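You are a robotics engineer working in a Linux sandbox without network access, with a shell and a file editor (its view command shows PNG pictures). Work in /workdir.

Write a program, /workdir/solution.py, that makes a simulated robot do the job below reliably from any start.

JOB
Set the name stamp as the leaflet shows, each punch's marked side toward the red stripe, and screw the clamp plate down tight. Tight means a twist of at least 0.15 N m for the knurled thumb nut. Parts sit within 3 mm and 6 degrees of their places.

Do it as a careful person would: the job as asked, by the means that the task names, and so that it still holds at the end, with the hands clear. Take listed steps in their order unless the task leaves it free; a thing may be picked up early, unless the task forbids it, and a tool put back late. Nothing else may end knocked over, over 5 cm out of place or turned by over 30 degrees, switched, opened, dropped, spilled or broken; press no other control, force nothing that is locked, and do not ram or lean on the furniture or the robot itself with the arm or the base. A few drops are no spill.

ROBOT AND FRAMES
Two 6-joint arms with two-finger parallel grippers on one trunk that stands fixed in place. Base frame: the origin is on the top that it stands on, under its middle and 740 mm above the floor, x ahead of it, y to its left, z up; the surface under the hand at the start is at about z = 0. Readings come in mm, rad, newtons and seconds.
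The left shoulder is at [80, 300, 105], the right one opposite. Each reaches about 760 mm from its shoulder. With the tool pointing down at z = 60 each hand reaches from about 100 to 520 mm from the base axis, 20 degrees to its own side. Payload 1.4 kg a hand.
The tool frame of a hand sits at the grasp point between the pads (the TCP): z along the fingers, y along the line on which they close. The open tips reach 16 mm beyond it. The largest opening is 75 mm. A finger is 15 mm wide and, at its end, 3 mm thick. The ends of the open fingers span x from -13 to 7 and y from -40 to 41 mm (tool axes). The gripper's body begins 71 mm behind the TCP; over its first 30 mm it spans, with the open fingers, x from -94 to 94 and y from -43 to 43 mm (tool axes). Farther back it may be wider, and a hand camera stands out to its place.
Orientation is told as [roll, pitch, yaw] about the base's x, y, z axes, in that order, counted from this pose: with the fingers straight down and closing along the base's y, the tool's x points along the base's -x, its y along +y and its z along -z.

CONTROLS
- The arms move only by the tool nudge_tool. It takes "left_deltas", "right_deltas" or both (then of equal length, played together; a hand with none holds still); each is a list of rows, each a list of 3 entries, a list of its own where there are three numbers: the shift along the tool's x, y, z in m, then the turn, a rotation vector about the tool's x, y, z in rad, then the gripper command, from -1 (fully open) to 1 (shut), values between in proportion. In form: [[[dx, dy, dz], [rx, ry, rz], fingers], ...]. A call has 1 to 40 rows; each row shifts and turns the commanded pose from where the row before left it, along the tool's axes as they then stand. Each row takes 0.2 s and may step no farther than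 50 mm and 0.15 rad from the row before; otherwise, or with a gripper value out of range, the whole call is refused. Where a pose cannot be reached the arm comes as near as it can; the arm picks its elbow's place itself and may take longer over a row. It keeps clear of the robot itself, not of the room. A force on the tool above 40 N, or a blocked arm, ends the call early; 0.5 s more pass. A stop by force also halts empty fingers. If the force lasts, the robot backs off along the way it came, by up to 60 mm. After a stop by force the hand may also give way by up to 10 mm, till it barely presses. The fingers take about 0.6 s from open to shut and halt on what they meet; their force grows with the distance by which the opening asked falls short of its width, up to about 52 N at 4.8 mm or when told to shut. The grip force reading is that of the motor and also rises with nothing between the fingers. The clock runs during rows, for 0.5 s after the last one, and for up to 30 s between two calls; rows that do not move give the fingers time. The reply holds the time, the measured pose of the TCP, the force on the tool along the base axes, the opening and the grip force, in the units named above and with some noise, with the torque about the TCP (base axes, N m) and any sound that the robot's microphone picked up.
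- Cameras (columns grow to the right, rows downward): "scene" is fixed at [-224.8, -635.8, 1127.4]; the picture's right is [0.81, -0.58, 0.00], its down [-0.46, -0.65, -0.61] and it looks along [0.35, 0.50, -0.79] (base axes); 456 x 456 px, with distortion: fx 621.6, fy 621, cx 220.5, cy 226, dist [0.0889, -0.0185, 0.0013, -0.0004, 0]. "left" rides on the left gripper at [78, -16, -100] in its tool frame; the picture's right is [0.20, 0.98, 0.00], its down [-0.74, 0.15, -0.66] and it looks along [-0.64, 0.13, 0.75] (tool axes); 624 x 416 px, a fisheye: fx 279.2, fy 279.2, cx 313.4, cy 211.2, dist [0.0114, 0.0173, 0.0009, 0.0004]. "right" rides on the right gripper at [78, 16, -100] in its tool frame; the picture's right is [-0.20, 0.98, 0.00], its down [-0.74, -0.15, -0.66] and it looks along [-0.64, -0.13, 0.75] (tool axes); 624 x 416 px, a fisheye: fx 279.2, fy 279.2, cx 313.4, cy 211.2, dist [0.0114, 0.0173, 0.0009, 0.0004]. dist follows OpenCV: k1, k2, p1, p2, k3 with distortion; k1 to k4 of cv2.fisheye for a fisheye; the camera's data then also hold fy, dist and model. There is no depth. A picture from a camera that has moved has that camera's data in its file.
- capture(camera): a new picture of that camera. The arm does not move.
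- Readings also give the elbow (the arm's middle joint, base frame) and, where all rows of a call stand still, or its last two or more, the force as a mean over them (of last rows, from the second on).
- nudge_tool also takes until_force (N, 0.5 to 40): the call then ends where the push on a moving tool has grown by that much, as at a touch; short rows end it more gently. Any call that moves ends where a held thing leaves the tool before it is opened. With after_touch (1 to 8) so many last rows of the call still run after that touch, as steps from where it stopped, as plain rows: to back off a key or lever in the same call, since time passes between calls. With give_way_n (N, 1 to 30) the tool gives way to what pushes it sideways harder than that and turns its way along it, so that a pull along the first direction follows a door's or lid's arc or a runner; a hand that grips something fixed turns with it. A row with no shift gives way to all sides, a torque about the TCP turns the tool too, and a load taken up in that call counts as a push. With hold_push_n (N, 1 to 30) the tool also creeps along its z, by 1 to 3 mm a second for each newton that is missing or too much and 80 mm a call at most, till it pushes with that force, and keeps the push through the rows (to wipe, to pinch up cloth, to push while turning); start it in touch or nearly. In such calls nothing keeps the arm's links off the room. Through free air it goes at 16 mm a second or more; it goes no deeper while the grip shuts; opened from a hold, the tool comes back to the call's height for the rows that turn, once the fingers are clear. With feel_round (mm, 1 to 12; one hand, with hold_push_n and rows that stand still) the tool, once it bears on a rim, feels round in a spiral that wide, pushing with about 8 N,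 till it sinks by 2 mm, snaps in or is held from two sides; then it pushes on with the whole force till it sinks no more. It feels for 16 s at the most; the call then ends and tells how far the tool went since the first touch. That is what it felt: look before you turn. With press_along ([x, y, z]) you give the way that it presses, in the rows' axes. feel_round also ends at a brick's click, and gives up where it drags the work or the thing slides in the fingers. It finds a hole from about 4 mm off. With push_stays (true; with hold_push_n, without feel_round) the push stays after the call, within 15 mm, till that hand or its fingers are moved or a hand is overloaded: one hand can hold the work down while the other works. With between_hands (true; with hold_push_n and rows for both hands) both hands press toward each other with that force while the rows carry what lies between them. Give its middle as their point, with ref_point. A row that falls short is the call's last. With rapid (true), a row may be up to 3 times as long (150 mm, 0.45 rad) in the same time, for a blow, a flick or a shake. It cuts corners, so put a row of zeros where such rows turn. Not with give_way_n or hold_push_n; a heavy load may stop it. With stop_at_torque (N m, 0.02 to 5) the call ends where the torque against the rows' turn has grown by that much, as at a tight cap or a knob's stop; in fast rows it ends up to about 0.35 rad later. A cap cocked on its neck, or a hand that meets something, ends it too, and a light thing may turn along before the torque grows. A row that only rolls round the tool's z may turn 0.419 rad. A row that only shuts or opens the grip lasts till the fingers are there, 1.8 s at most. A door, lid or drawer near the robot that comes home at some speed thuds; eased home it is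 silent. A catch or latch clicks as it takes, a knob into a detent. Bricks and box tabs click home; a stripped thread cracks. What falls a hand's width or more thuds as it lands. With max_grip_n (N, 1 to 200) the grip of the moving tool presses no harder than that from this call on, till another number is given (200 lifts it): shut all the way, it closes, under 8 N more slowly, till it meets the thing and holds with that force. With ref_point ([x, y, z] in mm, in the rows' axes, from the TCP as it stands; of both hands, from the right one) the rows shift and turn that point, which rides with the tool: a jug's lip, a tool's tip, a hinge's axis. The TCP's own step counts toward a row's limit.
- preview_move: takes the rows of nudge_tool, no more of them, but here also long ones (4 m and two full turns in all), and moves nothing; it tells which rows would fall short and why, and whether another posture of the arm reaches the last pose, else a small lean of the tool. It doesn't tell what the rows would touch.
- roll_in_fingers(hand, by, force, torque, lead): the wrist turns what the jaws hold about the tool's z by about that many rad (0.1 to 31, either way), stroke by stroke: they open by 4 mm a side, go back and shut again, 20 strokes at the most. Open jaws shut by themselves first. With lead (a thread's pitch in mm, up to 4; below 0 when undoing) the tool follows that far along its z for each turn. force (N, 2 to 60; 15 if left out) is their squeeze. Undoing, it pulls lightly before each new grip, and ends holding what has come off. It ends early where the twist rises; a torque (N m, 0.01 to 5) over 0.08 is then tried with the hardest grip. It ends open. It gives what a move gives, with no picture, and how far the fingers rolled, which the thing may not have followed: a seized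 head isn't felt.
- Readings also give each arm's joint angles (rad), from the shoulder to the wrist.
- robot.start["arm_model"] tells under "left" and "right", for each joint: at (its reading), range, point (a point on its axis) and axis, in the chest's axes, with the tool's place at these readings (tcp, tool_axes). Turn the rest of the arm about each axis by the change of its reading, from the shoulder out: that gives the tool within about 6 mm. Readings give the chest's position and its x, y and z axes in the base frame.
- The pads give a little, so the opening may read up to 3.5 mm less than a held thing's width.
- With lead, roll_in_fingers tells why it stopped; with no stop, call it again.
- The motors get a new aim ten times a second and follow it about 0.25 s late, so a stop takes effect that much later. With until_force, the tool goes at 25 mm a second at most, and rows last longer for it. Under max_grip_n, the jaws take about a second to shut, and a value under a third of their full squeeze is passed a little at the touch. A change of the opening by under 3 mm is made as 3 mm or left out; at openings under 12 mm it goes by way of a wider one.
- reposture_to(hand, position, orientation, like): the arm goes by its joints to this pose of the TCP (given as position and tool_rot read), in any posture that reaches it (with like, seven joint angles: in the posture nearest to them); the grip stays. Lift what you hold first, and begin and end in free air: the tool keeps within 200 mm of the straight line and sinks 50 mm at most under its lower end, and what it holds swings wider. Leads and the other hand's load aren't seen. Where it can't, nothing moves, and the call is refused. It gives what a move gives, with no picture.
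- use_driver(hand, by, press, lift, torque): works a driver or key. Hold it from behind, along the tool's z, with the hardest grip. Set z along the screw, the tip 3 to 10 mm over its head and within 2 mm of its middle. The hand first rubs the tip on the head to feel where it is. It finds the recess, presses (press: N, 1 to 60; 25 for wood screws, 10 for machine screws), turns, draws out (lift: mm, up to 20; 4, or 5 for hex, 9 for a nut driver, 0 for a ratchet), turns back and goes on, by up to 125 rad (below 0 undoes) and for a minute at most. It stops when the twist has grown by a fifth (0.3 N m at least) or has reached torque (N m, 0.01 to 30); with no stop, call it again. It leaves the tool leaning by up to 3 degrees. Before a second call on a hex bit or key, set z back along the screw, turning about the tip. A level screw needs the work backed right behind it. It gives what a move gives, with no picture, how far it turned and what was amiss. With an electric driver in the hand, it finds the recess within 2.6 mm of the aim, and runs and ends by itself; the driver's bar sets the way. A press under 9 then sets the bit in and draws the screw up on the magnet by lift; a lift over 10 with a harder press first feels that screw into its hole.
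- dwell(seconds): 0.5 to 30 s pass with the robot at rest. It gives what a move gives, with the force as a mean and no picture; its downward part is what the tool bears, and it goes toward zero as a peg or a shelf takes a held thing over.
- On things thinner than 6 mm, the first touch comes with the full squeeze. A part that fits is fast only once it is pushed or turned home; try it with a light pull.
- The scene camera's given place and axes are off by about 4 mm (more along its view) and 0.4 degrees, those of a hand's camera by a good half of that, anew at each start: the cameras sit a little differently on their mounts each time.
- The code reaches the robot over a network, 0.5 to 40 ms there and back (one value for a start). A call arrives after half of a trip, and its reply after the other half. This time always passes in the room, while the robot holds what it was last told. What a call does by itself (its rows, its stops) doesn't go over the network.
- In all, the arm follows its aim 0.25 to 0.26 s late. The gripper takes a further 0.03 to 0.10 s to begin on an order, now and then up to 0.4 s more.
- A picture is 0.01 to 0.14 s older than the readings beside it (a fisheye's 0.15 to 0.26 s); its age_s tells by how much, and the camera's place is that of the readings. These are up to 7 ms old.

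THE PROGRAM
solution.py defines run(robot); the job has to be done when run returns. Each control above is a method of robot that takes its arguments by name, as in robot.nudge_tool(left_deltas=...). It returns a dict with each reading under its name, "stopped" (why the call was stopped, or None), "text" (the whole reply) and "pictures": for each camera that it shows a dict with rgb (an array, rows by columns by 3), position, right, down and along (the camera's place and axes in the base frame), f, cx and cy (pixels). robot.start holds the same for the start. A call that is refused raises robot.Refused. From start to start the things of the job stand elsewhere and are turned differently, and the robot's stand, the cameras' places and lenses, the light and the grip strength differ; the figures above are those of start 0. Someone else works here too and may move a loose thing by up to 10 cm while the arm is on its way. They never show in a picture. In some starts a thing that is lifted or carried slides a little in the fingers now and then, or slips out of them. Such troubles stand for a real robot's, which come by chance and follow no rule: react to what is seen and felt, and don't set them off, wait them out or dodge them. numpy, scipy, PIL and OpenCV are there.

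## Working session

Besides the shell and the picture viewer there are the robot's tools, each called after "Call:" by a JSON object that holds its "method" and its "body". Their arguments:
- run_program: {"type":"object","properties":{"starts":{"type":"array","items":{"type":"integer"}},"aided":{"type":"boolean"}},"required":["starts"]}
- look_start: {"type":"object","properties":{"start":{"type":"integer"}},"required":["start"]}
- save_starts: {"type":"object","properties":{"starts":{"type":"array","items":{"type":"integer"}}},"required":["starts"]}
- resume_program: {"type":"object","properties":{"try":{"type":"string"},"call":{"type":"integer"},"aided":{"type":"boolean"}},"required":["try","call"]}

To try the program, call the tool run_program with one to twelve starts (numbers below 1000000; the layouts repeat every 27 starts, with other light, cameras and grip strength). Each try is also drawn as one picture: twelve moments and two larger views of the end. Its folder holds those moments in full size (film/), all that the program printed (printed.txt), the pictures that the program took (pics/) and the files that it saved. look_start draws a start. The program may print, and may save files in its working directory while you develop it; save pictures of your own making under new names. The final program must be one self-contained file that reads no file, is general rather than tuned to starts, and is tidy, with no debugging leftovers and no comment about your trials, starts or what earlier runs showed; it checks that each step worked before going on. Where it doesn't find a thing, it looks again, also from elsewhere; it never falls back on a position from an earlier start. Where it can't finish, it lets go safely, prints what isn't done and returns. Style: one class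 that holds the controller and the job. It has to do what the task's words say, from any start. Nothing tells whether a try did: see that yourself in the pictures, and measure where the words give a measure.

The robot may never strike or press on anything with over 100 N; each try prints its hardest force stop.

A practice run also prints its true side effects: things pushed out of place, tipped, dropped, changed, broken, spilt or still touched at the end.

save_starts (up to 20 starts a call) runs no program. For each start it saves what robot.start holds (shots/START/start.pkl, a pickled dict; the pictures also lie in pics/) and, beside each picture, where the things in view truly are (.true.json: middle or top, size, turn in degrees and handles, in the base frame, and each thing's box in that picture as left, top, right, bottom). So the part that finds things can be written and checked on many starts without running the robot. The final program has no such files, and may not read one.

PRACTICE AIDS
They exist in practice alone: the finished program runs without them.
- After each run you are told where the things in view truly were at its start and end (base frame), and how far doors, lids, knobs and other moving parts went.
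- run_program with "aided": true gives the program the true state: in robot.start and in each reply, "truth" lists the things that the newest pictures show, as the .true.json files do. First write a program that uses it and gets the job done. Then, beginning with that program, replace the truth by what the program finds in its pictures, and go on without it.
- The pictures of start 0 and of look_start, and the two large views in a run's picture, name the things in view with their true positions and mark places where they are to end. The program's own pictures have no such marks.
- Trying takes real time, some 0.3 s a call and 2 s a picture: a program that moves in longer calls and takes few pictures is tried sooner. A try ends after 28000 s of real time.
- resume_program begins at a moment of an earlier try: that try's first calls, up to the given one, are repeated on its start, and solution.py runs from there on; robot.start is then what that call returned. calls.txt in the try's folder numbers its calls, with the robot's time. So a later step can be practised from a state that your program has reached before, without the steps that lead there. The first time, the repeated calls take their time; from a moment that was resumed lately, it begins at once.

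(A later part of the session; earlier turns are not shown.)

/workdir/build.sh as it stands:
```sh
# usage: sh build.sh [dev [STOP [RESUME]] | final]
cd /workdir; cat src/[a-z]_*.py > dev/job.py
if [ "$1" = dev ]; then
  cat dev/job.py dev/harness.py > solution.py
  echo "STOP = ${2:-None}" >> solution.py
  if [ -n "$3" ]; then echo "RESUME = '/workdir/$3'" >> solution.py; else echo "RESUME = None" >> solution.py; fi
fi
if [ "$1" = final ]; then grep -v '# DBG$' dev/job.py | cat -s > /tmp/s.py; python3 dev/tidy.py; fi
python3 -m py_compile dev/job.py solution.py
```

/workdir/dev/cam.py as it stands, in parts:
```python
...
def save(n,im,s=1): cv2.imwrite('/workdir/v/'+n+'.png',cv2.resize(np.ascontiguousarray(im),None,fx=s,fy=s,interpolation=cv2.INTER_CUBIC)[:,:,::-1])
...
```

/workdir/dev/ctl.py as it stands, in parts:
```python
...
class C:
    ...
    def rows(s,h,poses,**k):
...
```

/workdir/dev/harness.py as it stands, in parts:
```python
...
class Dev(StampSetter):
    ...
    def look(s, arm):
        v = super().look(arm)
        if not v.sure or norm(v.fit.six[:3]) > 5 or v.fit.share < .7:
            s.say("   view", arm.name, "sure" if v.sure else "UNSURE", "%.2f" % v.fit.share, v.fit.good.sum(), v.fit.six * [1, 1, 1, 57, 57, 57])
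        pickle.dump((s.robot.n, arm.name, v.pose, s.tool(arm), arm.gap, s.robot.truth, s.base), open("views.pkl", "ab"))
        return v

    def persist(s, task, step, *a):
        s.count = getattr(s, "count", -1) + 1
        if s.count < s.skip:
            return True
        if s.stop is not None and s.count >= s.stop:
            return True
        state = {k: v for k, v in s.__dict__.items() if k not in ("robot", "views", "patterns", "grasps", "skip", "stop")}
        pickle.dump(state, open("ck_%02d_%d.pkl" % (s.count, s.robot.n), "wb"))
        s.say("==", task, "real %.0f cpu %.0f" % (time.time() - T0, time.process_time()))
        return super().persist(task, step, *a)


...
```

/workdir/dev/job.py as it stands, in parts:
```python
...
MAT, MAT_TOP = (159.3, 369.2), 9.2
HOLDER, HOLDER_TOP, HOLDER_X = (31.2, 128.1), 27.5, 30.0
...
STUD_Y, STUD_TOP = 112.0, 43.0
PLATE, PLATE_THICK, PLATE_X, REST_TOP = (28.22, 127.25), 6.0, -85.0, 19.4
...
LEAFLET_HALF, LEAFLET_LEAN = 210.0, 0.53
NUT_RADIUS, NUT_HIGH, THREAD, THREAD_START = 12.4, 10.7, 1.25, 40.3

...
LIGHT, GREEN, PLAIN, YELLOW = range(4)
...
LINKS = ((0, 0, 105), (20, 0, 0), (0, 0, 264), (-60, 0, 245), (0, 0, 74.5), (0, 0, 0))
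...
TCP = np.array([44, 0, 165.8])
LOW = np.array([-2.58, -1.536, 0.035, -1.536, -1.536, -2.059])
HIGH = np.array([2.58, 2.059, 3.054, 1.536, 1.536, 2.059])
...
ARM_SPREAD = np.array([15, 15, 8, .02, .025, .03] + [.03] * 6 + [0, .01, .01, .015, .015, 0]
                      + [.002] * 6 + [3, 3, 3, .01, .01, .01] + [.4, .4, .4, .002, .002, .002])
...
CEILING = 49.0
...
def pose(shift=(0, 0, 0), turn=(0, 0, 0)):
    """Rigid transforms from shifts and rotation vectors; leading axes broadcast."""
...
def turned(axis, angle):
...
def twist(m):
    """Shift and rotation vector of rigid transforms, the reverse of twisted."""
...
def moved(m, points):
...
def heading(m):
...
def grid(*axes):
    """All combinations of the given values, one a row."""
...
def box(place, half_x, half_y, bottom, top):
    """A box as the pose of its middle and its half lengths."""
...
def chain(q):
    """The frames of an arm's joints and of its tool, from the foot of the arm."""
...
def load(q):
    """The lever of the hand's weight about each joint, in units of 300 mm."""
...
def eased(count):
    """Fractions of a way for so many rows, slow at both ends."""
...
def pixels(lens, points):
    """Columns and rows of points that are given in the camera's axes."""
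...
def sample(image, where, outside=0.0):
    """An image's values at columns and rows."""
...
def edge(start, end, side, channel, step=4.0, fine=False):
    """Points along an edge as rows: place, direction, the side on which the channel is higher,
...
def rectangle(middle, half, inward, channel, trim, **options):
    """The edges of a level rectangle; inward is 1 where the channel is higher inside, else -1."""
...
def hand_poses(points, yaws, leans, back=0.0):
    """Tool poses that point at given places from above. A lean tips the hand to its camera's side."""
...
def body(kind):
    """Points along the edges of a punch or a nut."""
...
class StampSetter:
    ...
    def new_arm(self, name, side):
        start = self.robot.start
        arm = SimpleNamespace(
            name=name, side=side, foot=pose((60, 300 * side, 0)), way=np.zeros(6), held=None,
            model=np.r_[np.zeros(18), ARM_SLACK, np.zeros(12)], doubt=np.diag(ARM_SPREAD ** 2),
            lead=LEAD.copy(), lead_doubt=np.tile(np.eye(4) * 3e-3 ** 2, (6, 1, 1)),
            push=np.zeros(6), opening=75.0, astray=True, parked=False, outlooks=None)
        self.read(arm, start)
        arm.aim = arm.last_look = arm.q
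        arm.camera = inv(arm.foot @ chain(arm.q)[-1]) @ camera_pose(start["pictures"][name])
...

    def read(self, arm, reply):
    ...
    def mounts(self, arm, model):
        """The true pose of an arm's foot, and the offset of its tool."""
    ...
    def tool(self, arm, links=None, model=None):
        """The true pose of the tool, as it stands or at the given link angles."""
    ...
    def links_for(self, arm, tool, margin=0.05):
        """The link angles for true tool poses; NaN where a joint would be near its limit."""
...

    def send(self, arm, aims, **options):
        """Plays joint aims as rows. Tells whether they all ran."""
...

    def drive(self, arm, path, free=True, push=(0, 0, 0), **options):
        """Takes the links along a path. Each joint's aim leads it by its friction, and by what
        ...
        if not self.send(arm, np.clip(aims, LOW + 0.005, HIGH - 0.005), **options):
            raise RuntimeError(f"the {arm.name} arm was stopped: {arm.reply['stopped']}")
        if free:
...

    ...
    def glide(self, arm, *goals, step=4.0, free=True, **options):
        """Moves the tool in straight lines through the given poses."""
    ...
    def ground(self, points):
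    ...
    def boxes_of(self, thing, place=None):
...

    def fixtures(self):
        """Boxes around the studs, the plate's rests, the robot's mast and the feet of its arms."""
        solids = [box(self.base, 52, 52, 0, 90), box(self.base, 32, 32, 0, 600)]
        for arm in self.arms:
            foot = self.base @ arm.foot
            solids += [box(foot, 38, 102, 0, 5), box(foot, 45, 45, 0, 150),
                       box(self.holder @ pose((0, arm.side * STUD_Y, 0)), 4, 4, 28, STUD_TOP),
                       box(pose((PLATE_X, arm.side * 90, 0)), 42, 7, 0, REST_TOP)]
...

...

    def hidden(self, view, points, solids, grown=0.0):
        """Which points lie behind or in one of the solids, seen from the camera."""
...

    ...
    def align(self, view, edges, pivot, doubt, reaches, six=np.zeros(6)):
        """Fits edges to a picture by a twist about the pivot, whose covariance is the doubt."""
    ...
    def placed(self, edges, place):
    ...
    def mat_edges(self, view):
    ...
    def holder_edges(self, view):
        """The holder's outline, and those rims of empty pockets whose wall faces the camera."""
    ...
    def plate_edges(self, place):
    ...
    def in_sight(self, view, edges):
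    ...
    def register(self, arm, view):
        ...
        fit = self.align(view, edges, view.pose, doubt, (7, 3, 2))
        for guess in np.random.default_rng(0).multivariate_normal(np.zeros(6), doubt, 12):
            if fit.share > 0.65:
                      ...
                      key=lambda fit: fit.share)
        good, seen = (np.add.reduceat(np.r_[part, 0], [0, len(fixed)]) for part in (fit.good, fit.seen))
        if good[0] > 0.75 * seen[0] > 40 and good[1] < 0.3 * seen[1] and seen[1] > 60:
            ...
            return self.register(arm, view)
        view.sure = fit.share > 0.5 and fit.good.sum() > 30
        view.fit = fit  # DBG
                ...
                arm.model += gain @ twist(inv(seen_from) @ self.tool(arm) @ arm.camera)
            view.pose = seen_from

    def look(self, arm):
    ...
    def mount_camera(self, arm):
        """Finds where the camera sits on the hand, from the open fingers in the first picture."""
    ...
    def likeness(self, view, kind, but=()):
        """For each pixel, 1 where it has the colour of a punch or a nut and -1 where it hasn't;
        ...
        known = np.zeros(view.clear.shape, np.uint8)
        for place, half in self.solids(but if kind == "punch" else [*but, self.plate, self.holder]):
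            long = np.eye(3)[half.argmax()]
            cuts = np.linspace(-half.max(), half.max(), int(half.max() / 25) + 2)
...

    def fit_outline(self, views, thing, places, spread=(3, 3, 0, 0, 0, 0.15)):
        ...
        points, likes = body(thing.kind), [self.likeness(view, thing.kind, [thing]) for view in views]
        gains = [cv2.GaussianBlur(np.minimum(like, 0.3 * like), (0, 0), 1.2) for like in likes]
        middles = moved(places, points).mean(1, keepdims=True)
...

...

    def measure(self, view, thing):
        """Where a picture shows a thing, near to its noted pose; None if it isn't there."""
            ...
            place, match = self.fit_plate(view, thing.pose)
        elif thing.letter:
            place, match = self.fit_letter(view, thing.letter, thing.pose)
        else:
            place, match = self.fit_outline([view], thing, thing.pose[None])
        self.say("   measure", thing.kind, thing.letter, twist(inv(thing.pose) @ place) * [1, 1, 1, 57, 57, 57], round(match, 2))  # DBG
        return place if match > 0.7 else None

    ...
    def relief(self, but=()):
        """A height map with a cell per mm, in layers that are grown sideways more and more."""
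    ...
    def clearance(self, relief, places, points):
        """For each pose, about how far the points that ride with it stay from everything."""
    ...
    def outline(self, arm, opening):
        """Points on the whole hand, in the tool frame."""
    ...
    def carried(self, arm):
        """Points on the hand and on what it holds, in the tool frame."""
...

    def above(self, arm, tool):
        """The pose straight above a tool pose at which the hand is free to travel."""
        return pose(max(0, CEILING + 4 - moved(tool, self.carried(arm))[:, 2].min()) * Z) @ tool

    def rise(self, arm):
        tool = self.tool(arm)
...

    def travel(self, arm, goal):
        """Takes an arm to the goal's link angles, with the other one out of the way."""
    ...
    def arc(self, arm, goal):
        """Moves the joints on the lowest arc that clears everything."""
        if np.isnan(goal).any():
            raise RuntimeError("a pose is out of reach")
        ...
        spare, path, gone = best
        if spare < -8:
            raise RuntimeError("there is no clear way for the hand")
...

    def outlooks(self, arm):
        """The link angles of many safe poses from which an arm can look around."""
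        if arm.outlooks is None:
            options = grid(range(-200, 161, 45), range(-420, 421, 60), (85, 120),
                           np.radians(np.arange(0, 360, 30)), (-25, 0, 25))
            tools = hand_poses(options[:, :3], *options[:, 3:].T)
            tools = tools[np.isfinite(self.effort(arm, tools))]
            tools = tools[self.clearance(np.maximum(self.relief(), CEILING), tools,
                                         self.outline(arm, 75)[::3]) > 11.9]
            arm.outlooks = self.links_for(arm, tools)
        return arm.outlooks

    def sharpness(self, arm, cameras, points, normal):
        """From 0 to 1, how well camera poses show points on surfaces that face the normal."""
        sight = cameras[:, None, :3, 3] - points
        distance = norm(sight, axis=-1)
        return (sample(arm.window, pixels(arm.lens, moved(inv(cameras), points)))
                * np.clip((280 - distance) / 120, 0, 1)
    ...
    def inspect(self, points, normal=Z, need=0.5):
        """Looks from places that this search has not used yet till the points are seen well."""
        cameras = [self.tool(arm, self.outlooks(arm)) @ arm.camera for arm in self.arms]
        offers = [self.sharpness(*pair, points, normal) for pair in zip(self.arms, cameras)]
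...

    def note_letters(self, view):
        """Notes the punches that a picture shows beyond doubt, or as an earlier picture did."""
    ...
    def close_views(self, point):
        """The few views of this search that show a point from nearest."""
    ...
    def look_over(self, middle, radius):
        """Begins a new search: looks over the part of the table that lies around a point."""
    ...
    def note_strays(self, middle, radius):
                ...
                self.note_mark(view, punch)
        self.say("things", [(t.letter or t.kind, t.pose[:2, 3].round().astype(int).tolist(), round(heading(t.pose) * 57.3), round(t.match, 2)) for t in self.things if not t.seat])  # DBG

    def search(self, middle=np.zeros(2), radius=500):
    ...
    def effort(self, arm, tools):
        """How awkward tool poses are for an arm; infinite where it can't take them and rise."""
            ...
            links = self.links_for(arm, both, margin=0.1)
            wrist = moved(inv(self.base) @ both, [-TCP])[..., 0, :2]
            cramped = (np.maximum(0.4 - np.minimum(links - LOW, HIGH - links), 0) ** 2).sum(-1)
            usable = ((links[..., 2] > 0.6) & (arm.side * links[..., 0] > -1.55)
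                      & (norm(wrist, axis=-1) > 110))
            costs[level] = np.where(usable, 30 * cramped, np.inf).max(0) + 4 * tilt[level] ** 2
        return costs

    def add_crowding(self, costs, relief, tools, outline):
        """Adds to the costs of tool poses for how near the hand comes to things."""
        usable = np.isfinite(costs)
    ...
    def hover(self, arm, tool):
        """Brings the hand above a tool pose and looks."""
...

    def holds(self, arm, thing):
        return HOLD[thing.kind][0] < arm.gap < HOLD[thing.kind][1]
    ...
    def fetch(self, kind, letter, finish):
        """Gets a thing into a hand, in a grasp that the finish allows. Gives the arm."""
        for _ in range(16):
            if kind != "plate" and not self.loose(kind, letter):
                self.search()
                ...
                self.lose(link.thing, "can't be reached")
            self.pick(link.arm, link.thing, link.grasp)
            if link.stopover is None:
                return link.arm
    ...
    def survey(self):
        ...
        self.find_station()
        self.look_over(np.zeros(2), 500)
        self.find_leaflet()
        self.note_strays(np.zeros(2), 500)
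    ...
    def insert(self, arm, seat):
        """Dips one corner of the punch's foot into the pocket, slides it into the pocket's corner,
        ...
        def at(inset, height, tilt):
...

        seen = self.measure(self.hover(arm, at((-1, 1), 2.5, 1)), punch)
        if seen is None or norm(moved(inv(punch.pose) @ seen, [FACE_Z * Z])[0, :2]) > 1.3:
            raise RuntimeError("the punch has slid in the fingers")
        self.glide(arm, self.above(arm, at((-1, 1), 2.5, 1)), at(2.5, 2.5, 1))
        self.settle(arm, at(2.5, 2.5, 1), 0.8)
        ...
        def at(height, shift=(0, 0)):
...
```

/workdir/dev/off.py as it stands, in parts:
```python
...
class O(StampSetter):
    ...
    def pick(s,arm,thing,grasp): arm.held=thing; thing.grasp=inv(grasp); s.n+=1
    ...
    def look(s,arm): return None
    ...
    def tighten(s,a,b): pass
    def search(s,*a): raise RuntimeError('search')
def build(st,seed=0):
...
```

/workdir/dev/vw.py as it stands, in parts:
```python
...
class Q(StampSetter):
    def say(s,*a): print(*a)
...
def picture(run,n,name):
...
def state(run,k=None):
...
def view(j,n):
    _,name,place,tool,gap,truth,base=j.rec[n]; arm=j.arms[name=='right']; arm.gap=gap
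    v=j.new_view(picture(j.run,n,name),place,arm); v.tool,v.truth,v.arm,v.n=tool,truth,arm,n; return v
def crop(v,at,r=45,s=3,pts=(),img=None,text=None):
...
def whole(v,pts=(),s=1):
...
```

View /workdir/v/a.png

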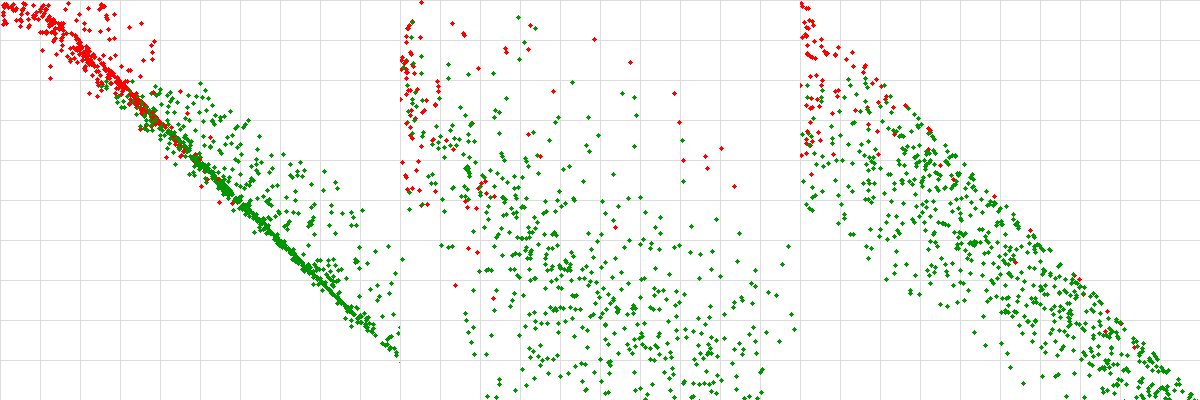

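```bash
cd /workdir && cat > dev/t12.py <<'EOF'
from vw import *
import re
from scipy.optimize import minimize
D=[x for f in glob.glob('runs/016*/prev.pkl') for x in pickle.load(open(f,'rb'))]
bad=np.array(['body' in t for s,q,t in D]); side=np.array([s for s,q,t in D]); q=np.array([q for s,q,t in D]); F=chain(q)
cand=np.vstack([grid((-90,-60,-30,0,40,60,80),(-30,0,30),(-160,-130,-100,-70,-30,0))])
P=np.einsum('nij,nkj->nki',F[-1][:,:3,:3],cand[None]*np.stack([1+0*side,side,1+0*side],1)[:,None])+F[-1][:,None,:3,3]
def seg(P,a,b):
    t=np.clip(((P-a[:,None])*(b-a)[:,None]).sum(-1)/((b-a)**2).sum(-1)[:,None],0,1); return norm(P-a[:,None]-t[...,None]*(b-a)[:,None],axis=-1)
z=np.zeros((len(D),3)); sh,el=F[1][:,:3,3],F[2][:,:3,3]; M=-np.c_[60+0*side,300*side,0*side]
S=dict(own=seg(P,z,z+[0,0,60]),own2=seg(P,z,z+[0,0,105]),upper=seg(P,sh,el),mast=seg(P,M,M+[0,0,600]),m60=seg(P,M,M+[0,0,60]),m105=seg(P,M,M+[0,0,105]),m200=seg(P,M,M+[0,0,200]),oth=seg(P,M*[0,2,0],M*[0,2,0]+[0,0,300]))
left=np.ones(len(D),bool)
for it in range(12):
    best=None
    for k,f in S.items():
        for i in range(len(cand)):
            o=np.argsort(f[left,i]); c=np.cumsum(np.where(bad[left][o],1,-2.)); m=c.argmax()
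            if best is None or c[m]>best[0]: best=c[m],k,i,f[left,i][o[m]],bad[left][o[:m+1]].sum(),m+1
    if best[0]<=1: break
    left&=S[best[1]][:,best[2]]>best[3]; print(best[1],cand[best[2]],'r %.0f'%best[3],best[4],'of',best[5],'left bad',(left&bad).sum())
i=np.flatnonzero(left&bad); T=F[-1][i]
for k in i[:25]: print(side[k],q[k]*[side[k],1,1,1,side[k],side[k]],(F[-1][k,:3,3]-M[k])*[1,side[k],1],re.search(r'short by.*?rad',D[k][2]).group())
EOF
python3 dev/t12.py
```

```text
own [-30.   0. -70.] r 150 265 of 283 left bad 170
m60 [-30.   0. -30.] r 103 57 of 62 left bad 113
upper [  80.  -30. -130.] r 60 37 of 40 left bad 76
m60 [ -60.   30. -130.] r 95 7 of 7 left bad 69
m105 [  80.  -30. -100.] r 36 7 of 7 left bad 62
own [-30.  30. -70.] r 128 7 of 9 left bad 55
own [ 80. -30. -30.] r 65 3 of 3 left bad 52
own [  80.    0. -100.] r 89 5 of 6 left bad 47
upper [ 0. 30.  0.] r 61 3 of 3 left bad 44
mast [ -60.  -30. -130.] r 33 3 of 3 left bad 41
upper [  0. -30. -70.] r 78 2 of 2 left bad 39
m60 [ -30.  -30. -100.] r 85 2 of 2 left bad 37
1 [-1.67  0.89  1.02  1.38 -0.41  1.21] [ 120.39 -138.12   40.62] short by 12.0 mm and 0.052 rad
1 [-1.62  0.9   0.97  1.24  0.11  1.23] [  61.42 -173.99   10.82] short by 55.0 mm and 0.157 rad
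1 [-1.87  0.49  1.41  1.28 -0.66  1.5 ] [  78.68 -108.06  137.17] short by 6.0 mm and 0.017 rad
1 [-1.35  0.33  1.75  1.21  0.11 -0.62] [79.46 17.47 57.86] short by 7.0 mm and 0.017 rad
1 [ 1.41  0.02  2.43  1.03  0.27 -0.65] [147.84 407.06  16.22] short by 7.0 mm and 0.052 rad
1 [-1.55  0.68  1.27  0.93 -0.18 -0.59] [  77.05 -163.65   34.61] short by 39.0 mm and 0.052 rad
1 [ 1.89 -0.14  2.47  1.01  0.14 -0.62] [ 68.26 430.95  18.42] short by 23.0 mm and 0.175 rad
1 [ 0.8  -0.79  2.52  0.71 -0.06 -0.07] [196.98 452.53  99.06] short by 13.0 mm and 0.035 rad
1 [-0.76 -0.13  2.43  1.16  0.24 -0.64] [ 90.51 180.7   41.71] short by 26.0 mm and 0.105 rad
-1 [-0.85 -0.04  2.32  1.3   0.33 -0.61] [ 72.47 168.27  67.49] short by 23.0 mm and 0.105 rad
-1 [-1.21 -0.53  2.45  0.87  0.05  0.13] [121.25 130.72  65.12] short by 30.0 mm and 0.14 rad
-1 [-1.6  -0.24  2.73  0.6  -0.66  1.64] [190.89 132.54  23.45] short by 14.0 mm and 0.14 rad
-1 [-0.78 -0.02  2.33  1.26  0.24 -0.48] [ 93.04 184.44  55.18] short by 18.0 mm and 0.087 rad
-1 [-1.61 -0.47  2.48  1.12  0.13  1.41] [ 75.7  154.04  47.05] short by 22.0 mm and 0.175 rad
-1 [-1.5   0.89  0.93  1.3   0.27  1.51] [  90.7  -178.51   20.77] short by 32.0 mm and 0.105 rad
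-1 [-1.79  0.66  1.48  1.02 -0.59  1.54] [  97.07 -132.77   46.13] short by 16.0 mm and 0.052 rad
-1 [-1.45  0.34  1.85  0.89 -0.02 -0.22] [ 91.06 -14.73  18.91] short by 9.0 mm and 0.017 rad
-1 [ 1.4   0.16  2.27  1.19  0.12 -0.24] [111.13 415.12  27.58] short by 8.0 mm and 0.052 rad
-1 [ 1.72  0.1   2.22  1.35  0.1  -0.17] [ 67.87 412.35  60.87] short by 19.0 mm and 0.14 rad
1 [ 1.11 -0.57  2.49  0.78 -0.02 -0.03] [143.93 471.62  64.01] short by 20.0 mm and 0.052 rad
1 [-0.67 -0.53  2.68  0.86  0.46 -1.86] [120.57 111.1   48.14] short by 3.0 mm and 0.017 rad
1 [ 0.33 -0.13  2.36  0.99 -0.01  0.08] [202.57 354.17  27.62] short by 6.0 mm and 0.017 rad
1 [-1.69  0.6   1.68  0.82 -0.57  1.66] [ 138.67 -119.4    20.54] short by 4.0 mm and 0.017 rad
1 [-1.71  0.77  1.25  1.07 -0.23  1.77] [  76.34 -176.78   16.  ] short by 66.0 mm and 0.227 rad
1 [-1.57  0.95  1.    1.29 -0.41  1.34] [ 167.14 -154.31   16.2 ] short by 36.0 mm and 0.122 rad
```

```bash
cd /workdir && python3 - <<'EOF'
import sys; sys.path.insert(0,'/workdir/dev')
from vw import *
j=state('015_start14'); j.base=list(j.rec.values())[0][6]; ims=[]
for n in (7,9,11,13,15,17,22,24,26,39,43,55):
    if n not in j.rec: continue
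    v=view(j,n); E=j.in_sight(v,np.vstack([j.mat_edges(v),j.holder_edges(v),j.plate_edges(j.plate.pose)])); ims.append(whole(v,[E[:,:3]],.6))
cam.save('a',cam.grid(ims,4))
EOF
```

```text
(no output)
```

View /workdir/v/a.png

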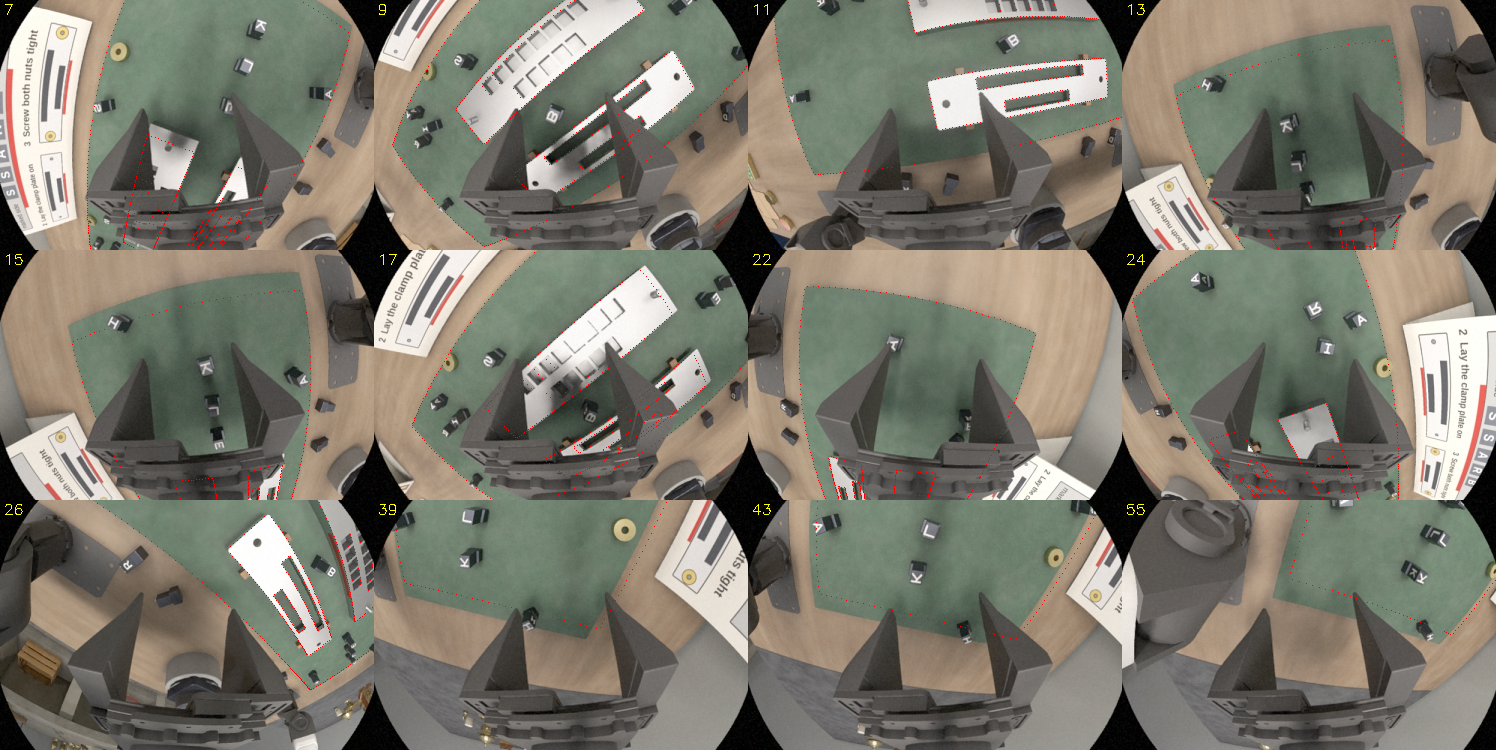

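```bash
cd /workdir && python3 - <<'EOF'
import sys; sys.path.insert(0,'/workdir/dev')
from vw import *
j=state('015_start1',0); j.base=list(j.rec.values())[0][6]; ims=[];ims2=[]
for c in ((108,-37,9.2),(133,173,9.2)):
    P=pose(c); V=[view(j,n) for n in j.rec if 165<n<217]; j.views=V
    for v in j.close_views(np.array(c)):
        B=moved(P,body('nut')); ims.append(crop(v,np.array(c)+5*Z,22,4,[B])); ims2.append(crop(v,np.array(c)+5*Z,22,4,[B],img=(j.likeness(v,'nut')+1)*100))
cam.save('a',cam.grid(ims+ims2,8))
EOF
```

```text
(no output)
```

View /workdir/v/a.png

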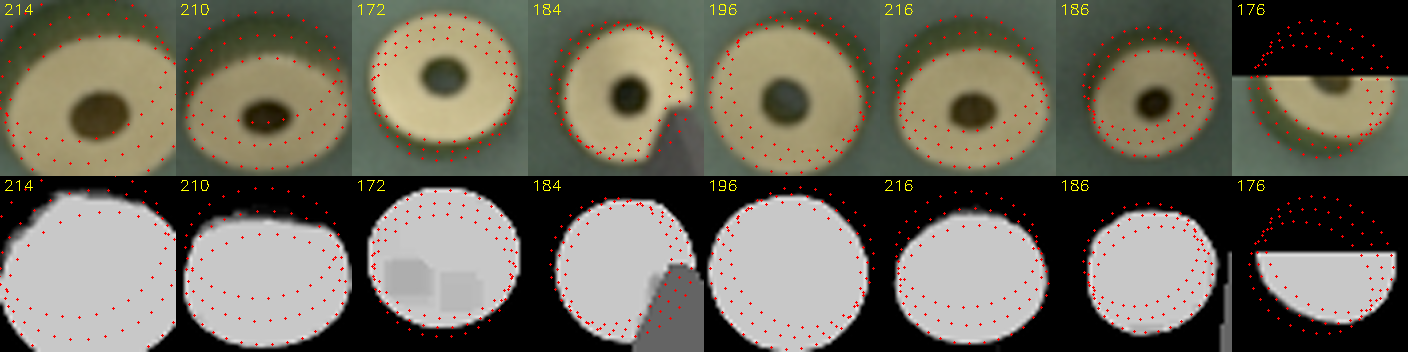

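```bash
cd /workdir && python3 - <<'EOF'
def sub(p,a,b,n=1):
    s=open(p).read(); assert s.count(a)>=1,(p,a); open(p,'w').write(s.replace(a,b) if n==0 else s.replace(a,b,n))
def cut(p,a,b,new):
    s=open(p).read(); i=s.index(a); j=s.index(b,i) if b else len(s); open(p,'w').write(s[:i]+new+s[j:])
A,B,C,D,E,F,G,H=['src/'+n+'.py' for n in 'a_head b_geometry c_motion d_vision e_room f_search g_handle h_job'.split()]
sub(A,'NUT_RADIUS, NUT_HIGH, THREAD, THREAD_START = 12.4, 10.7, 1.25, 40.3','NUT_RADIUS, NUT_HOLE, NUT_HIGH, THREAD, THREAD_START = 12.4, 3.6, 10.7, 1.25, 40.3')
sub(C,'parked=False, outlooks=None)','parked=False, outlooks=None,\n            looks=0, barred=[])')
cut(C,'    def send(self','    def drive(','''    def rows(self, arm, aims):
        """Joint aims as the argument of a move."""
        tools = chain(np.vstack([arm.aim, aims]))[-1]
        return {arm.name + "_deltas": [
            [(step[:3] / 1000).tolist(), step[3:].tolist(), 1 - arm.opening / 37.5]
            for step in twist(inv(tools[:-1]) @ tools[1:])]}

    def send(self, arm, aims, **options):
        """Plays joint aims as rows. Tells whether they all ran."""
        tools = chain(np.vstack([arm.aim, aims]))[-1]
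        steps = twist(inv(tools[:-1]) @ tools[1:])
        splits = np.maximum(norm(steps[:, :3], axis=1) / 45, norm(steps[:, 3:], axis=1) / 0.14)
        splits /= 3 if options.get("rapid") else 1
        aims = np.vstack([np.linspace(a, b, int(n) + 2)[1:]
                          for a, b, n in zip(np.vstack([arm.aim, aims]), aims, splits)])
        for part in np.split(aims, range(40, len(aims), 40)):
            reply = self.robot.nudge_tool(**self.rows(arm, part), **options)
            self.read(arm, reply)
            arm.aim, arm.parked = part[-1], False
            if reply["stopped"] or any("out of reach" in key for key in reply):
                arm.aim, arm.push, arm.astray = arm.q, np.zeros(6), True
                return False
        return True

''')
sub(C,'''f"the {arm.name} arm was stopped: {arm.reply['stopped']}")''','''arm.reply["stopped"] or f"the {arm.name} arm fell short")''')
cut(D,'    def fixtures(self):','    def hidden(','''    def trunk(self):
        """Boxes around the robot's mast and the feet of its arms."""
        solids = [box(self.base, 52, 52, 0, 90), box(self.base, 32, 32, 0, 600)]
        for arm in self.arms:
            foot = self.base @ arm.foot
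            solids += [box(foot, 38, 102, 0, 5), box(foot, 45, 45, 0, 150)]
        return solids

    def solids(self, but=()):
        """Boxes around all that stands on the mat and the table."""
        solids = self.trunk()
        for side in (1, -1):
            solids += [box(self.holder @ pose((0, side * STUD_Y, 0)), 4, 4, 28, STUD_TOP),
                       box(pose((PLATE_X, side * 90, 0)), 42, 7, 0, REST_TOP)]
        if not any(self.holder is other for other in but):
            solids.append(box(self.holder, *HOLDER, 0, HOLDER_TOP))
        for thing in [self.plate, *self.things]:
            if not any(thing is other for other in but):
                solids += self.boxes_of(thing)
        return solids

''')
cut(D,'        for guess in np.random.default_rng(0)','        good, seen = ','''        wider = arm.doubt + np.diag(ARM_SPREAD ** 2) / 30
        wide = slope @ wider @ slope.T
        for guess in self.random.multivariate_normal(np.zeros(6), wide, 6 if arm.looks > 2 else 16):
            if fit.share > 0.85 or fit.seen.sum() < 30:
                break
            other = self.align(view, edges, view.pose, wide, (30, 20, 14, 7, 3, 2), guess)
            if other.share > fit.share + 0.1:
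                fit, doubt, arm.doubt = other, wide, wider
''')
sub(D,'view.sure = fit.share > 0.5 and fit.good.sum() > 30','view.sure = fit.share > (0.6 if arm.looks else 0.8) and fit.good.sum() > 25')
sub(D,'            view.pose = seen_from\n','            view.pose, arm.looks = seen_from, arm.looks + 1\n')
sub(D,'''        for place, half in self.solids(but if kind == "punch" else [*but, self.plate, self.holder]):
''','''        solids = self.solids(but if kind == "punch" else [*but, self.plate, self.holder])
        for place, half in solids + [(place, half + (6, 6, 0)) for place, half in self.trunk()]:
''')
sub(D,'''        gains = [cv2.Gau''','''        if thing.kind == "nut":
            # The foot of a nut mirrors the ground.
            points = points[points[:, 2] > 0]
        gains = [cv2.Gau''')
sub(D,'''    def measure(self, view, thing):''','''    def fit_nut(self, view, place):
        """Shifts a nut till the rims of its top and of its hole match the picture."""
        edges = np.vstack([self.placed(edge((radius, -1, NUT_HIGH), (radius, 1, NUT_HIGH), side, LIGHT), turn)
                           for radius, side, count in ((NUT_RADIUS, -X, 16), (NUT_HOLE, X, 8))
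                           for turn in place @ turned(Z, np.arange(count) * 2 * np.pi / count)])
        fit = self.align(view, edges, place, np.diag([4.0, 4, 0, 0, 0, 0]), (5, 3, 2))
        self.say("   fit_nut", fit.six[:2], "%.2f" % fit.share)  # DBG
        return fit.change @ place if fit.share > 0.6 else place

    def measure(self, view, thing):''')
sub(D,'''thing.pose[None])
''','''thing.pose[None])
            place = self.fit_nut(view, place) if thing.kind == "nut" else place
''')
cut(E,'    def travel(self','        if np.isnan(goal)','''    def make_way(self, arm):
        for other in self.arms:
            if other is not arm and not other.parked:
                self.park(other)

    def travel(self, arm, goal):
        """Takes an arm to the goal's link angles, with the other one out of the way."""
        self.make_way(arm)
        if not self.arc(arm, goal):
            self.park(arm)
            if not self.arc(arm, goal):
                raise RuntimeError("there is no clear way for the hand")

    def arc(self, arm, goal, leeway=8):
        """Moves the joints on the lowest arc that clears everything. Tells whether there is one."""
''')
cut(E,'        if spare < -8:',None,'''        if spare < -leeway:
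            return False
        marks = gone[-1] * eased(gone[-1] / 40 + 3)
        self.drive(arm, np.column_stack([np.interp(marks, gone, joint) for joint in path.T]))
        return True

    def park(self, arm):
        self.arc(arm, np.array([0.35 * arm.side, 0.0, 1.55, 1.35, 0, 0]), leeway=np.inf)
        arm.parked = True
''')
cut(F,'    def outlooks(self','    def sharpness(','''    def outlooks(self, arm):
        """Many safe poses from which an arm can look around: their link angles, and the share of
        the station's edges that each shows."""
        if arm.outlooks is None:
            options = grid(range(-200, 161, 45), range(-420, 421, 60), (85, 120),
                           np.radians(np.arange(0, 360, 30)), (-25, 0, 25))
            tools = hand_poses(options[:, :3], *options[:, 3:].T)
            tools = tools[self.effort(arm, tools) < 3]
            tools = tools[self.clearance(np.maximum(self.relief(), CEILING), tools,
                                         self.outline(arm, 75)[::3]) > 11.9]
            marks = np.vstack([rectangle(MAT_TOP * Z, MAT, 1, GREEN, 4, step=20),
                               rectangle((HOLDER_X, 0, HOLDER_TOP), HOLDER, 1, LIGHT, 2, step=8)])
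            shown = sample(arm.window, pixels(arm.lens, moved(inv(tools @ arm.camera), marks[:, :3])))
            arm.outlooks = self.links_for(arm, tools), shown.mean(1)
        return arm.outlooks

''')
cut(F,'        cameras = [self.tool(arm, self.outlooks(arm))','    def note_letters(','''        cameras = [self.tool(arm, self.outlooks(arm)[0]) @ arm.camera for arm in self.arms]
        offers = [self.sharpness(*pair, points, normal) for pair in zip(self.arms, cameras)]
        wanted, eyes = np.full(len(points), need), [view.pose[:3, 3] for view in self.views]
        for _ in range(4 + len(points) // 25):
            choices = []
            for arm, places, offer in zip(self.arms, cameras, offers):
                (links, shown), gain = arm.outlooks, np.minimum(offer, wanted).sum(1) / need
                for eye in eyes:
                    gain[norm(places[:, :3, 3] - eye, axis=1) < 45] = 0
                gain[(gain < 0.3 + len(points) / 150) | (shown < 0.1)] = 0
                worth = gain * (1 + shown) / (3 + 1.5 * abs(links - arm.q).max(1) + 8 * arm.parked)
                choices.append((worth.max(), arm, worth.argmax(), places, offer))
            worth, arm, index, places, offer = max(choices, key=lambda choice: choice[0])
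            if worth <= 0:
                return
            eyes.append(places[index, :3, 3])
            if self.look_from(arm, arm.outlooks[0][index]):
                wanted = np.maximum(wanted - offer[index], 0)

    def look_from(self, arm, links):
        """Adds a view to this search. Tells whether that worked."""
        arm.opening = 75.0
        try:
            self.travel(arm, links)
        except RuntimeError:
            return False
        view = self.look(arm)
        if view.sure:
            self.views.append(view)
            self.note_letters(view)
        return view.sure

    def calibrate(self, arm):
        """Looks from several postures that show much of the station."""
        links, shown = self.outlooks(arm)
        worth = shown.copy()
        for _ in range(8):
            best = links[worth.argmax()]
            self.look_from(arm, best)
            if arm.looks >= 3:
                return
            worth *= np.minimum(norm((links - best) * (3, 2, 2, 1, 1, 0.7), axis=1) / 2, 1)
        raise RuntimeError(f"the {arm.name} camera does not find the holder")

''')
sub(H,'''        self.look_over(np.zeros(2), 500)
''','''        for arm in self.arms:
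            self.calibrate(arm)
        self.look_over(np.zeros(2), 500)
''')
cut(G,'            wrist = moved(inv(self.base)','        return costs','''            cramped = (np.maximum(0.4 - np.minimum(links - LOW, HIGH - links), 0) ** 2).sum(-1)
            room = self.room_from_body(arm, both, links)
            usable = (links[..., 2] > 0.6) & (arm.side * links[..., 0] > -1.55) & (room > 0)
            for barred in arm.barred:
                usable &= abs(links - barred).max(-1) > 0.12
            cost = 30 * cramped + (np.maximum(45 - room, 0) / 15) ** 2
            costs[level] = np.where(usable, cost, np.inf).max(0) + 4 * tilt[level] ** 2
''')
sub(G,'''    def add_crowding(''','''    def room_from_body(self, arm, tools, links):
        """About how much nearer the hand may come to the arm's foot, its upper arm and the mast."""
        points = moved(inv(self.base @ arm.foot) @ tools, [(-30, 0, -70), (80, -30 * arm.side, -130), -TCP])
        palm, camera, wrist = np.moveaxis(points, -2, 0)
        swing, shoulder, mast = links[..., 0], links[..., 1], -arm.foot[:3, 3]
        out = np.stack([np.cos(swing), np.sin(swing), 0 * swing], -1)
        upper = out * np.sin(shoulder)[..., None] + Z * np.cos(shoulder)[..., None]
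        camera = camera - LINKS[0] - LINKS[1][0] * out
        camera -= upper * np.maximum((camera * upper).sum(-1, keepdims=True), 0)
        return np.min([norm(palm - 50 * Z, axis=-1) - 140, norm(palm - mast - 50 * Z, axis=-1) - 105,
                       norm(camera, axis=-1) - 50, norm((wrist - mast)[..., :2], axis=-1) - 90], 0)

    def permitted(self, arm, tool):
        """Asks the robot whether an arm gets down to a pose without meeting its own body."""
        self.make_way(arm)
        top, goal = self.links_for(arm, pose([45 * Z, 0 * Z]) @ tool, margin=0)
        aims = np.vstack([np.linspace(arm.aim, top - arm.model[6:12], 14), goal - arm.model[6:12]])
        aims[:14, 1] -= 0.3 * np.sin(np.linspace(0, np.pi, 14))
        answer = self.robot.preview_move(**self.rows(arm, aims[1:]))["text"]
        if "fall short" in answer:
            self.say("   barred", answer[:150])  # DBG
            arm.barred.append(goal)
        return "fall short" not in answer

    def add_crowding(''')
sub(G,'''            self.pick(link.arm, link.thing, link.grasp)
''','''            if not all(self.permitted(link.arm, place @ link.grasp)
                       for place in (link.thing.pose, link.stopover) if place is not None):
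                continue
            self.pick(link.arm, link.thing, link.grasp)
''')
sub(G,'for _ in range(16):\n            if kind','for _ in range(24):\n            if kind')
cut(G,'        if thing.letter:\n            seen = self.measure(self.look(arm), thing)','    def holds(','''        self.look(arm)  # DBG
        self.rise(arm)

''')
cut(H,'        seen = self.measure(self.hover(arm, at((-1, 1)','        self.glide(arm, self.above(arm, at((-1','''        self.hover(arm, at((-1, 1), 2.5, 1))
''')
sub(E,'''    def above(self, arm, tool):
        """The pose straight above a tool pose at which the hand is free to travel."""
        return pose(max(0, CEILING + 4 - moved(tool, self.carried(arm))[:, 2].min()) * Z) @ tool
''','''    def above(self, arm, tool):
        """The pose straight above a tool pose at which the hand is free to travel."""
        level = CEILING + (4 if arm.held else 12)
        return pose(max(0, level - moved(tool, self.carried(arm))[:, 2].min()) * Z) @ tool
''')
sub('dev/off.py','    def search(','    def permitted(s,a,t): return True\n    def search(')
sub('dev/harness.py','''s.robot.truth, s.base)''','''s.robot.truth, s.base, arm.held and arm.held.grasp)''')
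sub('dev/vw.py','_,name,place,tool,gap,truth,base=j.rec[n];','_,name,place,tool,gap,truth,base,*g=j.rec[n];')
sub('dev/vw.py','v.tool,v.truth,v.arm,v.n=tool,truth,arm,n','v.tool,v.truth,v.arm,v.n,v.grasp=tool,truth,arm,n,(g or [None])[0]')
sub('dev/harness.py','''        return super().persist(task, step, *a)
''','''        if s.count == 1:
            s.say("base", s.base[:3, 3], *[(s.mounts(a, a.model)[0][:3, 3] - a.foot[:3, 3]) for a in s.arms])
        return super().persist(task, step, *a)
''')
sub(F,'''[(t.letter or t.kind, t.pose[:2, 3].round().astype(int).tolist(), round(heading(t.pose) * 57.3), round(t.match, 2)) for t in self.things if not t.seat])''','''" ".join("%s%s(%.0f,%.0f)" % (t.letter or t.kind, "" if t.pose[2, 2] > .95 else "~", *t.pose[:2, 3]) for t in self.things if not t.seat))''')
EOF
sh build.sh dev 4; python3 dev/t10.py 2 3 6 9 11 13 14 15 19 20 22 | cut -c1-170; cat > dev/t13.py <<'EOF'
from off import *
for st in (0,1,8,19):
    j,L=build(st)
    for a in j.arms:
        j.mount_camera(a); t0=time.time(); l,sh=j.outlooks(a); print(st,len(l),np.percentile(sh,[5,25,50,75,100]),'%.1f'%(time.time()-t0))
    P=grid(range(-200,201,20),range(-400,401,20),30); best=np.max([ (j.sharpness(a,j.tool(a,a.outlooks[0])@a.camera,P,Z)*(a.outlooks[1]>.1)[:,None]).max(0) for a in j.arms],0); print('uncovered',P[best<.3][:,:2].astype(int).tolist())
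EOF
python3 dev/t13.py
```

```text
2 punch [-187.  143.] [158. 193.] [-0.99 -0.03 -0.16] ['left ik 282 free 192 room 8.1 cost 3.7', 'right ik 41 free 23 room 6.7 cost 10.9']
3 punch [ 191. -270.] [ 536. -320.] [ 0.99 -0.   -0.16] ['left ik 0 free 0 room -99.0 cost inf', 'right ik 108 free 0 room -0.7 cost inf']
6 punch [-194. -253.] [ 151. -203.] [-0.45 -0.89  0.  ] ['left ik 114 free 45 room 4.8 cost 5.3', 'right ik 122 free 52 room 6.2 cost 6.4']
6 punch [-199.  -83.] [146. -33.] [-0.99  0.03 -0.16] ['left ik 317 free 162 room 9.4 cost 3.1', 'right ik 354 free 164 room 9.4 cost 3.1']
6 punch [-66. 406.] [279. 456.] [-0.28  0.96  0.  ] ['left ik 579 free 344 room 7.5 cost 2.3', 'right ik 0 free 0 room -99.0 cost inf']
9 punch [-193. -155.] [ 102. -155.] [-1.    0.09  0.  ] ['left ik 99 free 84 room 7.5 cost 4.6', 'right ik 343 free 213 room 7.5 cost 4.7']
11 punch [-200. -265.] [ 145. -215.] [-0.96  0.22 -0.16] ['left ik 20 free 1 room 1.1 cost 16.2', 'right ik 162 free 107 room 9.4 cost 7.7']
13 punch [-190.  -30.] [105. -30.] [-0.99  0.12  0.  ] ['left ik 252 free 71 room 7.0 cost 4.6', 'right ik 335 free 62 room 5.9 cost 4.0']
14 punch [-193. -179.] [ 102. -179.] [-0.93  0.36  0.  ] ['left ik 50 free 34 room 4.0 cost 6.2', 'right ik 191 free 89 room 4.0 cost 15.3']
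14 punch [-202.  130.] [ 93. 130.] [-0.72  0.69  0.  ] ['left ik 216 free 153 room 7.5 cost 2.3', 'right ik 236 free 128 room 7.5 cost 3.4']
14 punch [-190.  191.] [105. 191.] [-0.96  0.24 -0.16] ['left ik 160 free 93 room 7.0 cost 8.9', 'right ik 62 free 7 room 2.0 cost 12.5']
14 punch [-194. -105.] [ 101. -105.] [-0.99  0.02 -0.16] ['left ik 270 free 205 room 9.4 cost 3.4', 'right ik 312 free 202 room 9.4 cost 3.0']
15 punch [-183. -329.] [ 162. -279.] [-0.57 -0.82  0.  ] ['left ik 36 free 5 room 2.6 cost 8.7', 'right ik 101 free 3 room 2.0 cost 23.9']
19 punch [-190.   37.] [105. -63.] [-0.99 -0.03 -0.16] ['left ik 333 free 175 room 8.5 cost 3.1', 'right ik 306 free 124 room 8.0 cost 4.2']
20 punch [-190.   24.] [155.  74.] [-0.07  1.    0.  ] ['left ik 302 free 198 room 7.5 cost 2.3', 'right ik 190 free 121 room 7.5 cost 3.1']
20 punch [-201. -255.] [ 144. -205.] [-0.98 -0.17  0.  ] ['left ik 0 free 0 room -99.0 cost inf', 'right ik 203 free 140 room 7.5 cost 4.9']
22 punch [-197.  317.] [148. 467.] [-0.33 -0.95  0.  ] ['left ik 262 free 151 room 7.5 cost 2.3', 'right ik 0 free 0 room -99.0 cost inf']
0 1226 [0.08 0.16 0.33 0.51 0.77] 0.4
0 1226 [0.08 0.16 0.33 0.52 0.78] 0.3
uncovered []
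1 1497 [0.08 0.15 0.3  0.45 0.7 ] 0.4
1 984 [0.08 0.17 0.36 0.53 0.77] 0.3
uncovered []
8 1587 [0.08 0.15 0.3  0.46 0.74] 0.4
8 866 [0.08 0.16 0.38 0.56 0.78] 0.3
uncovered []
19 985 [0.08 0.17 0.37 0.54 0.79] 0.3
19 1497 [0.08 0.16 0.31 0.46 0.71] 0.3
uncovered []
```

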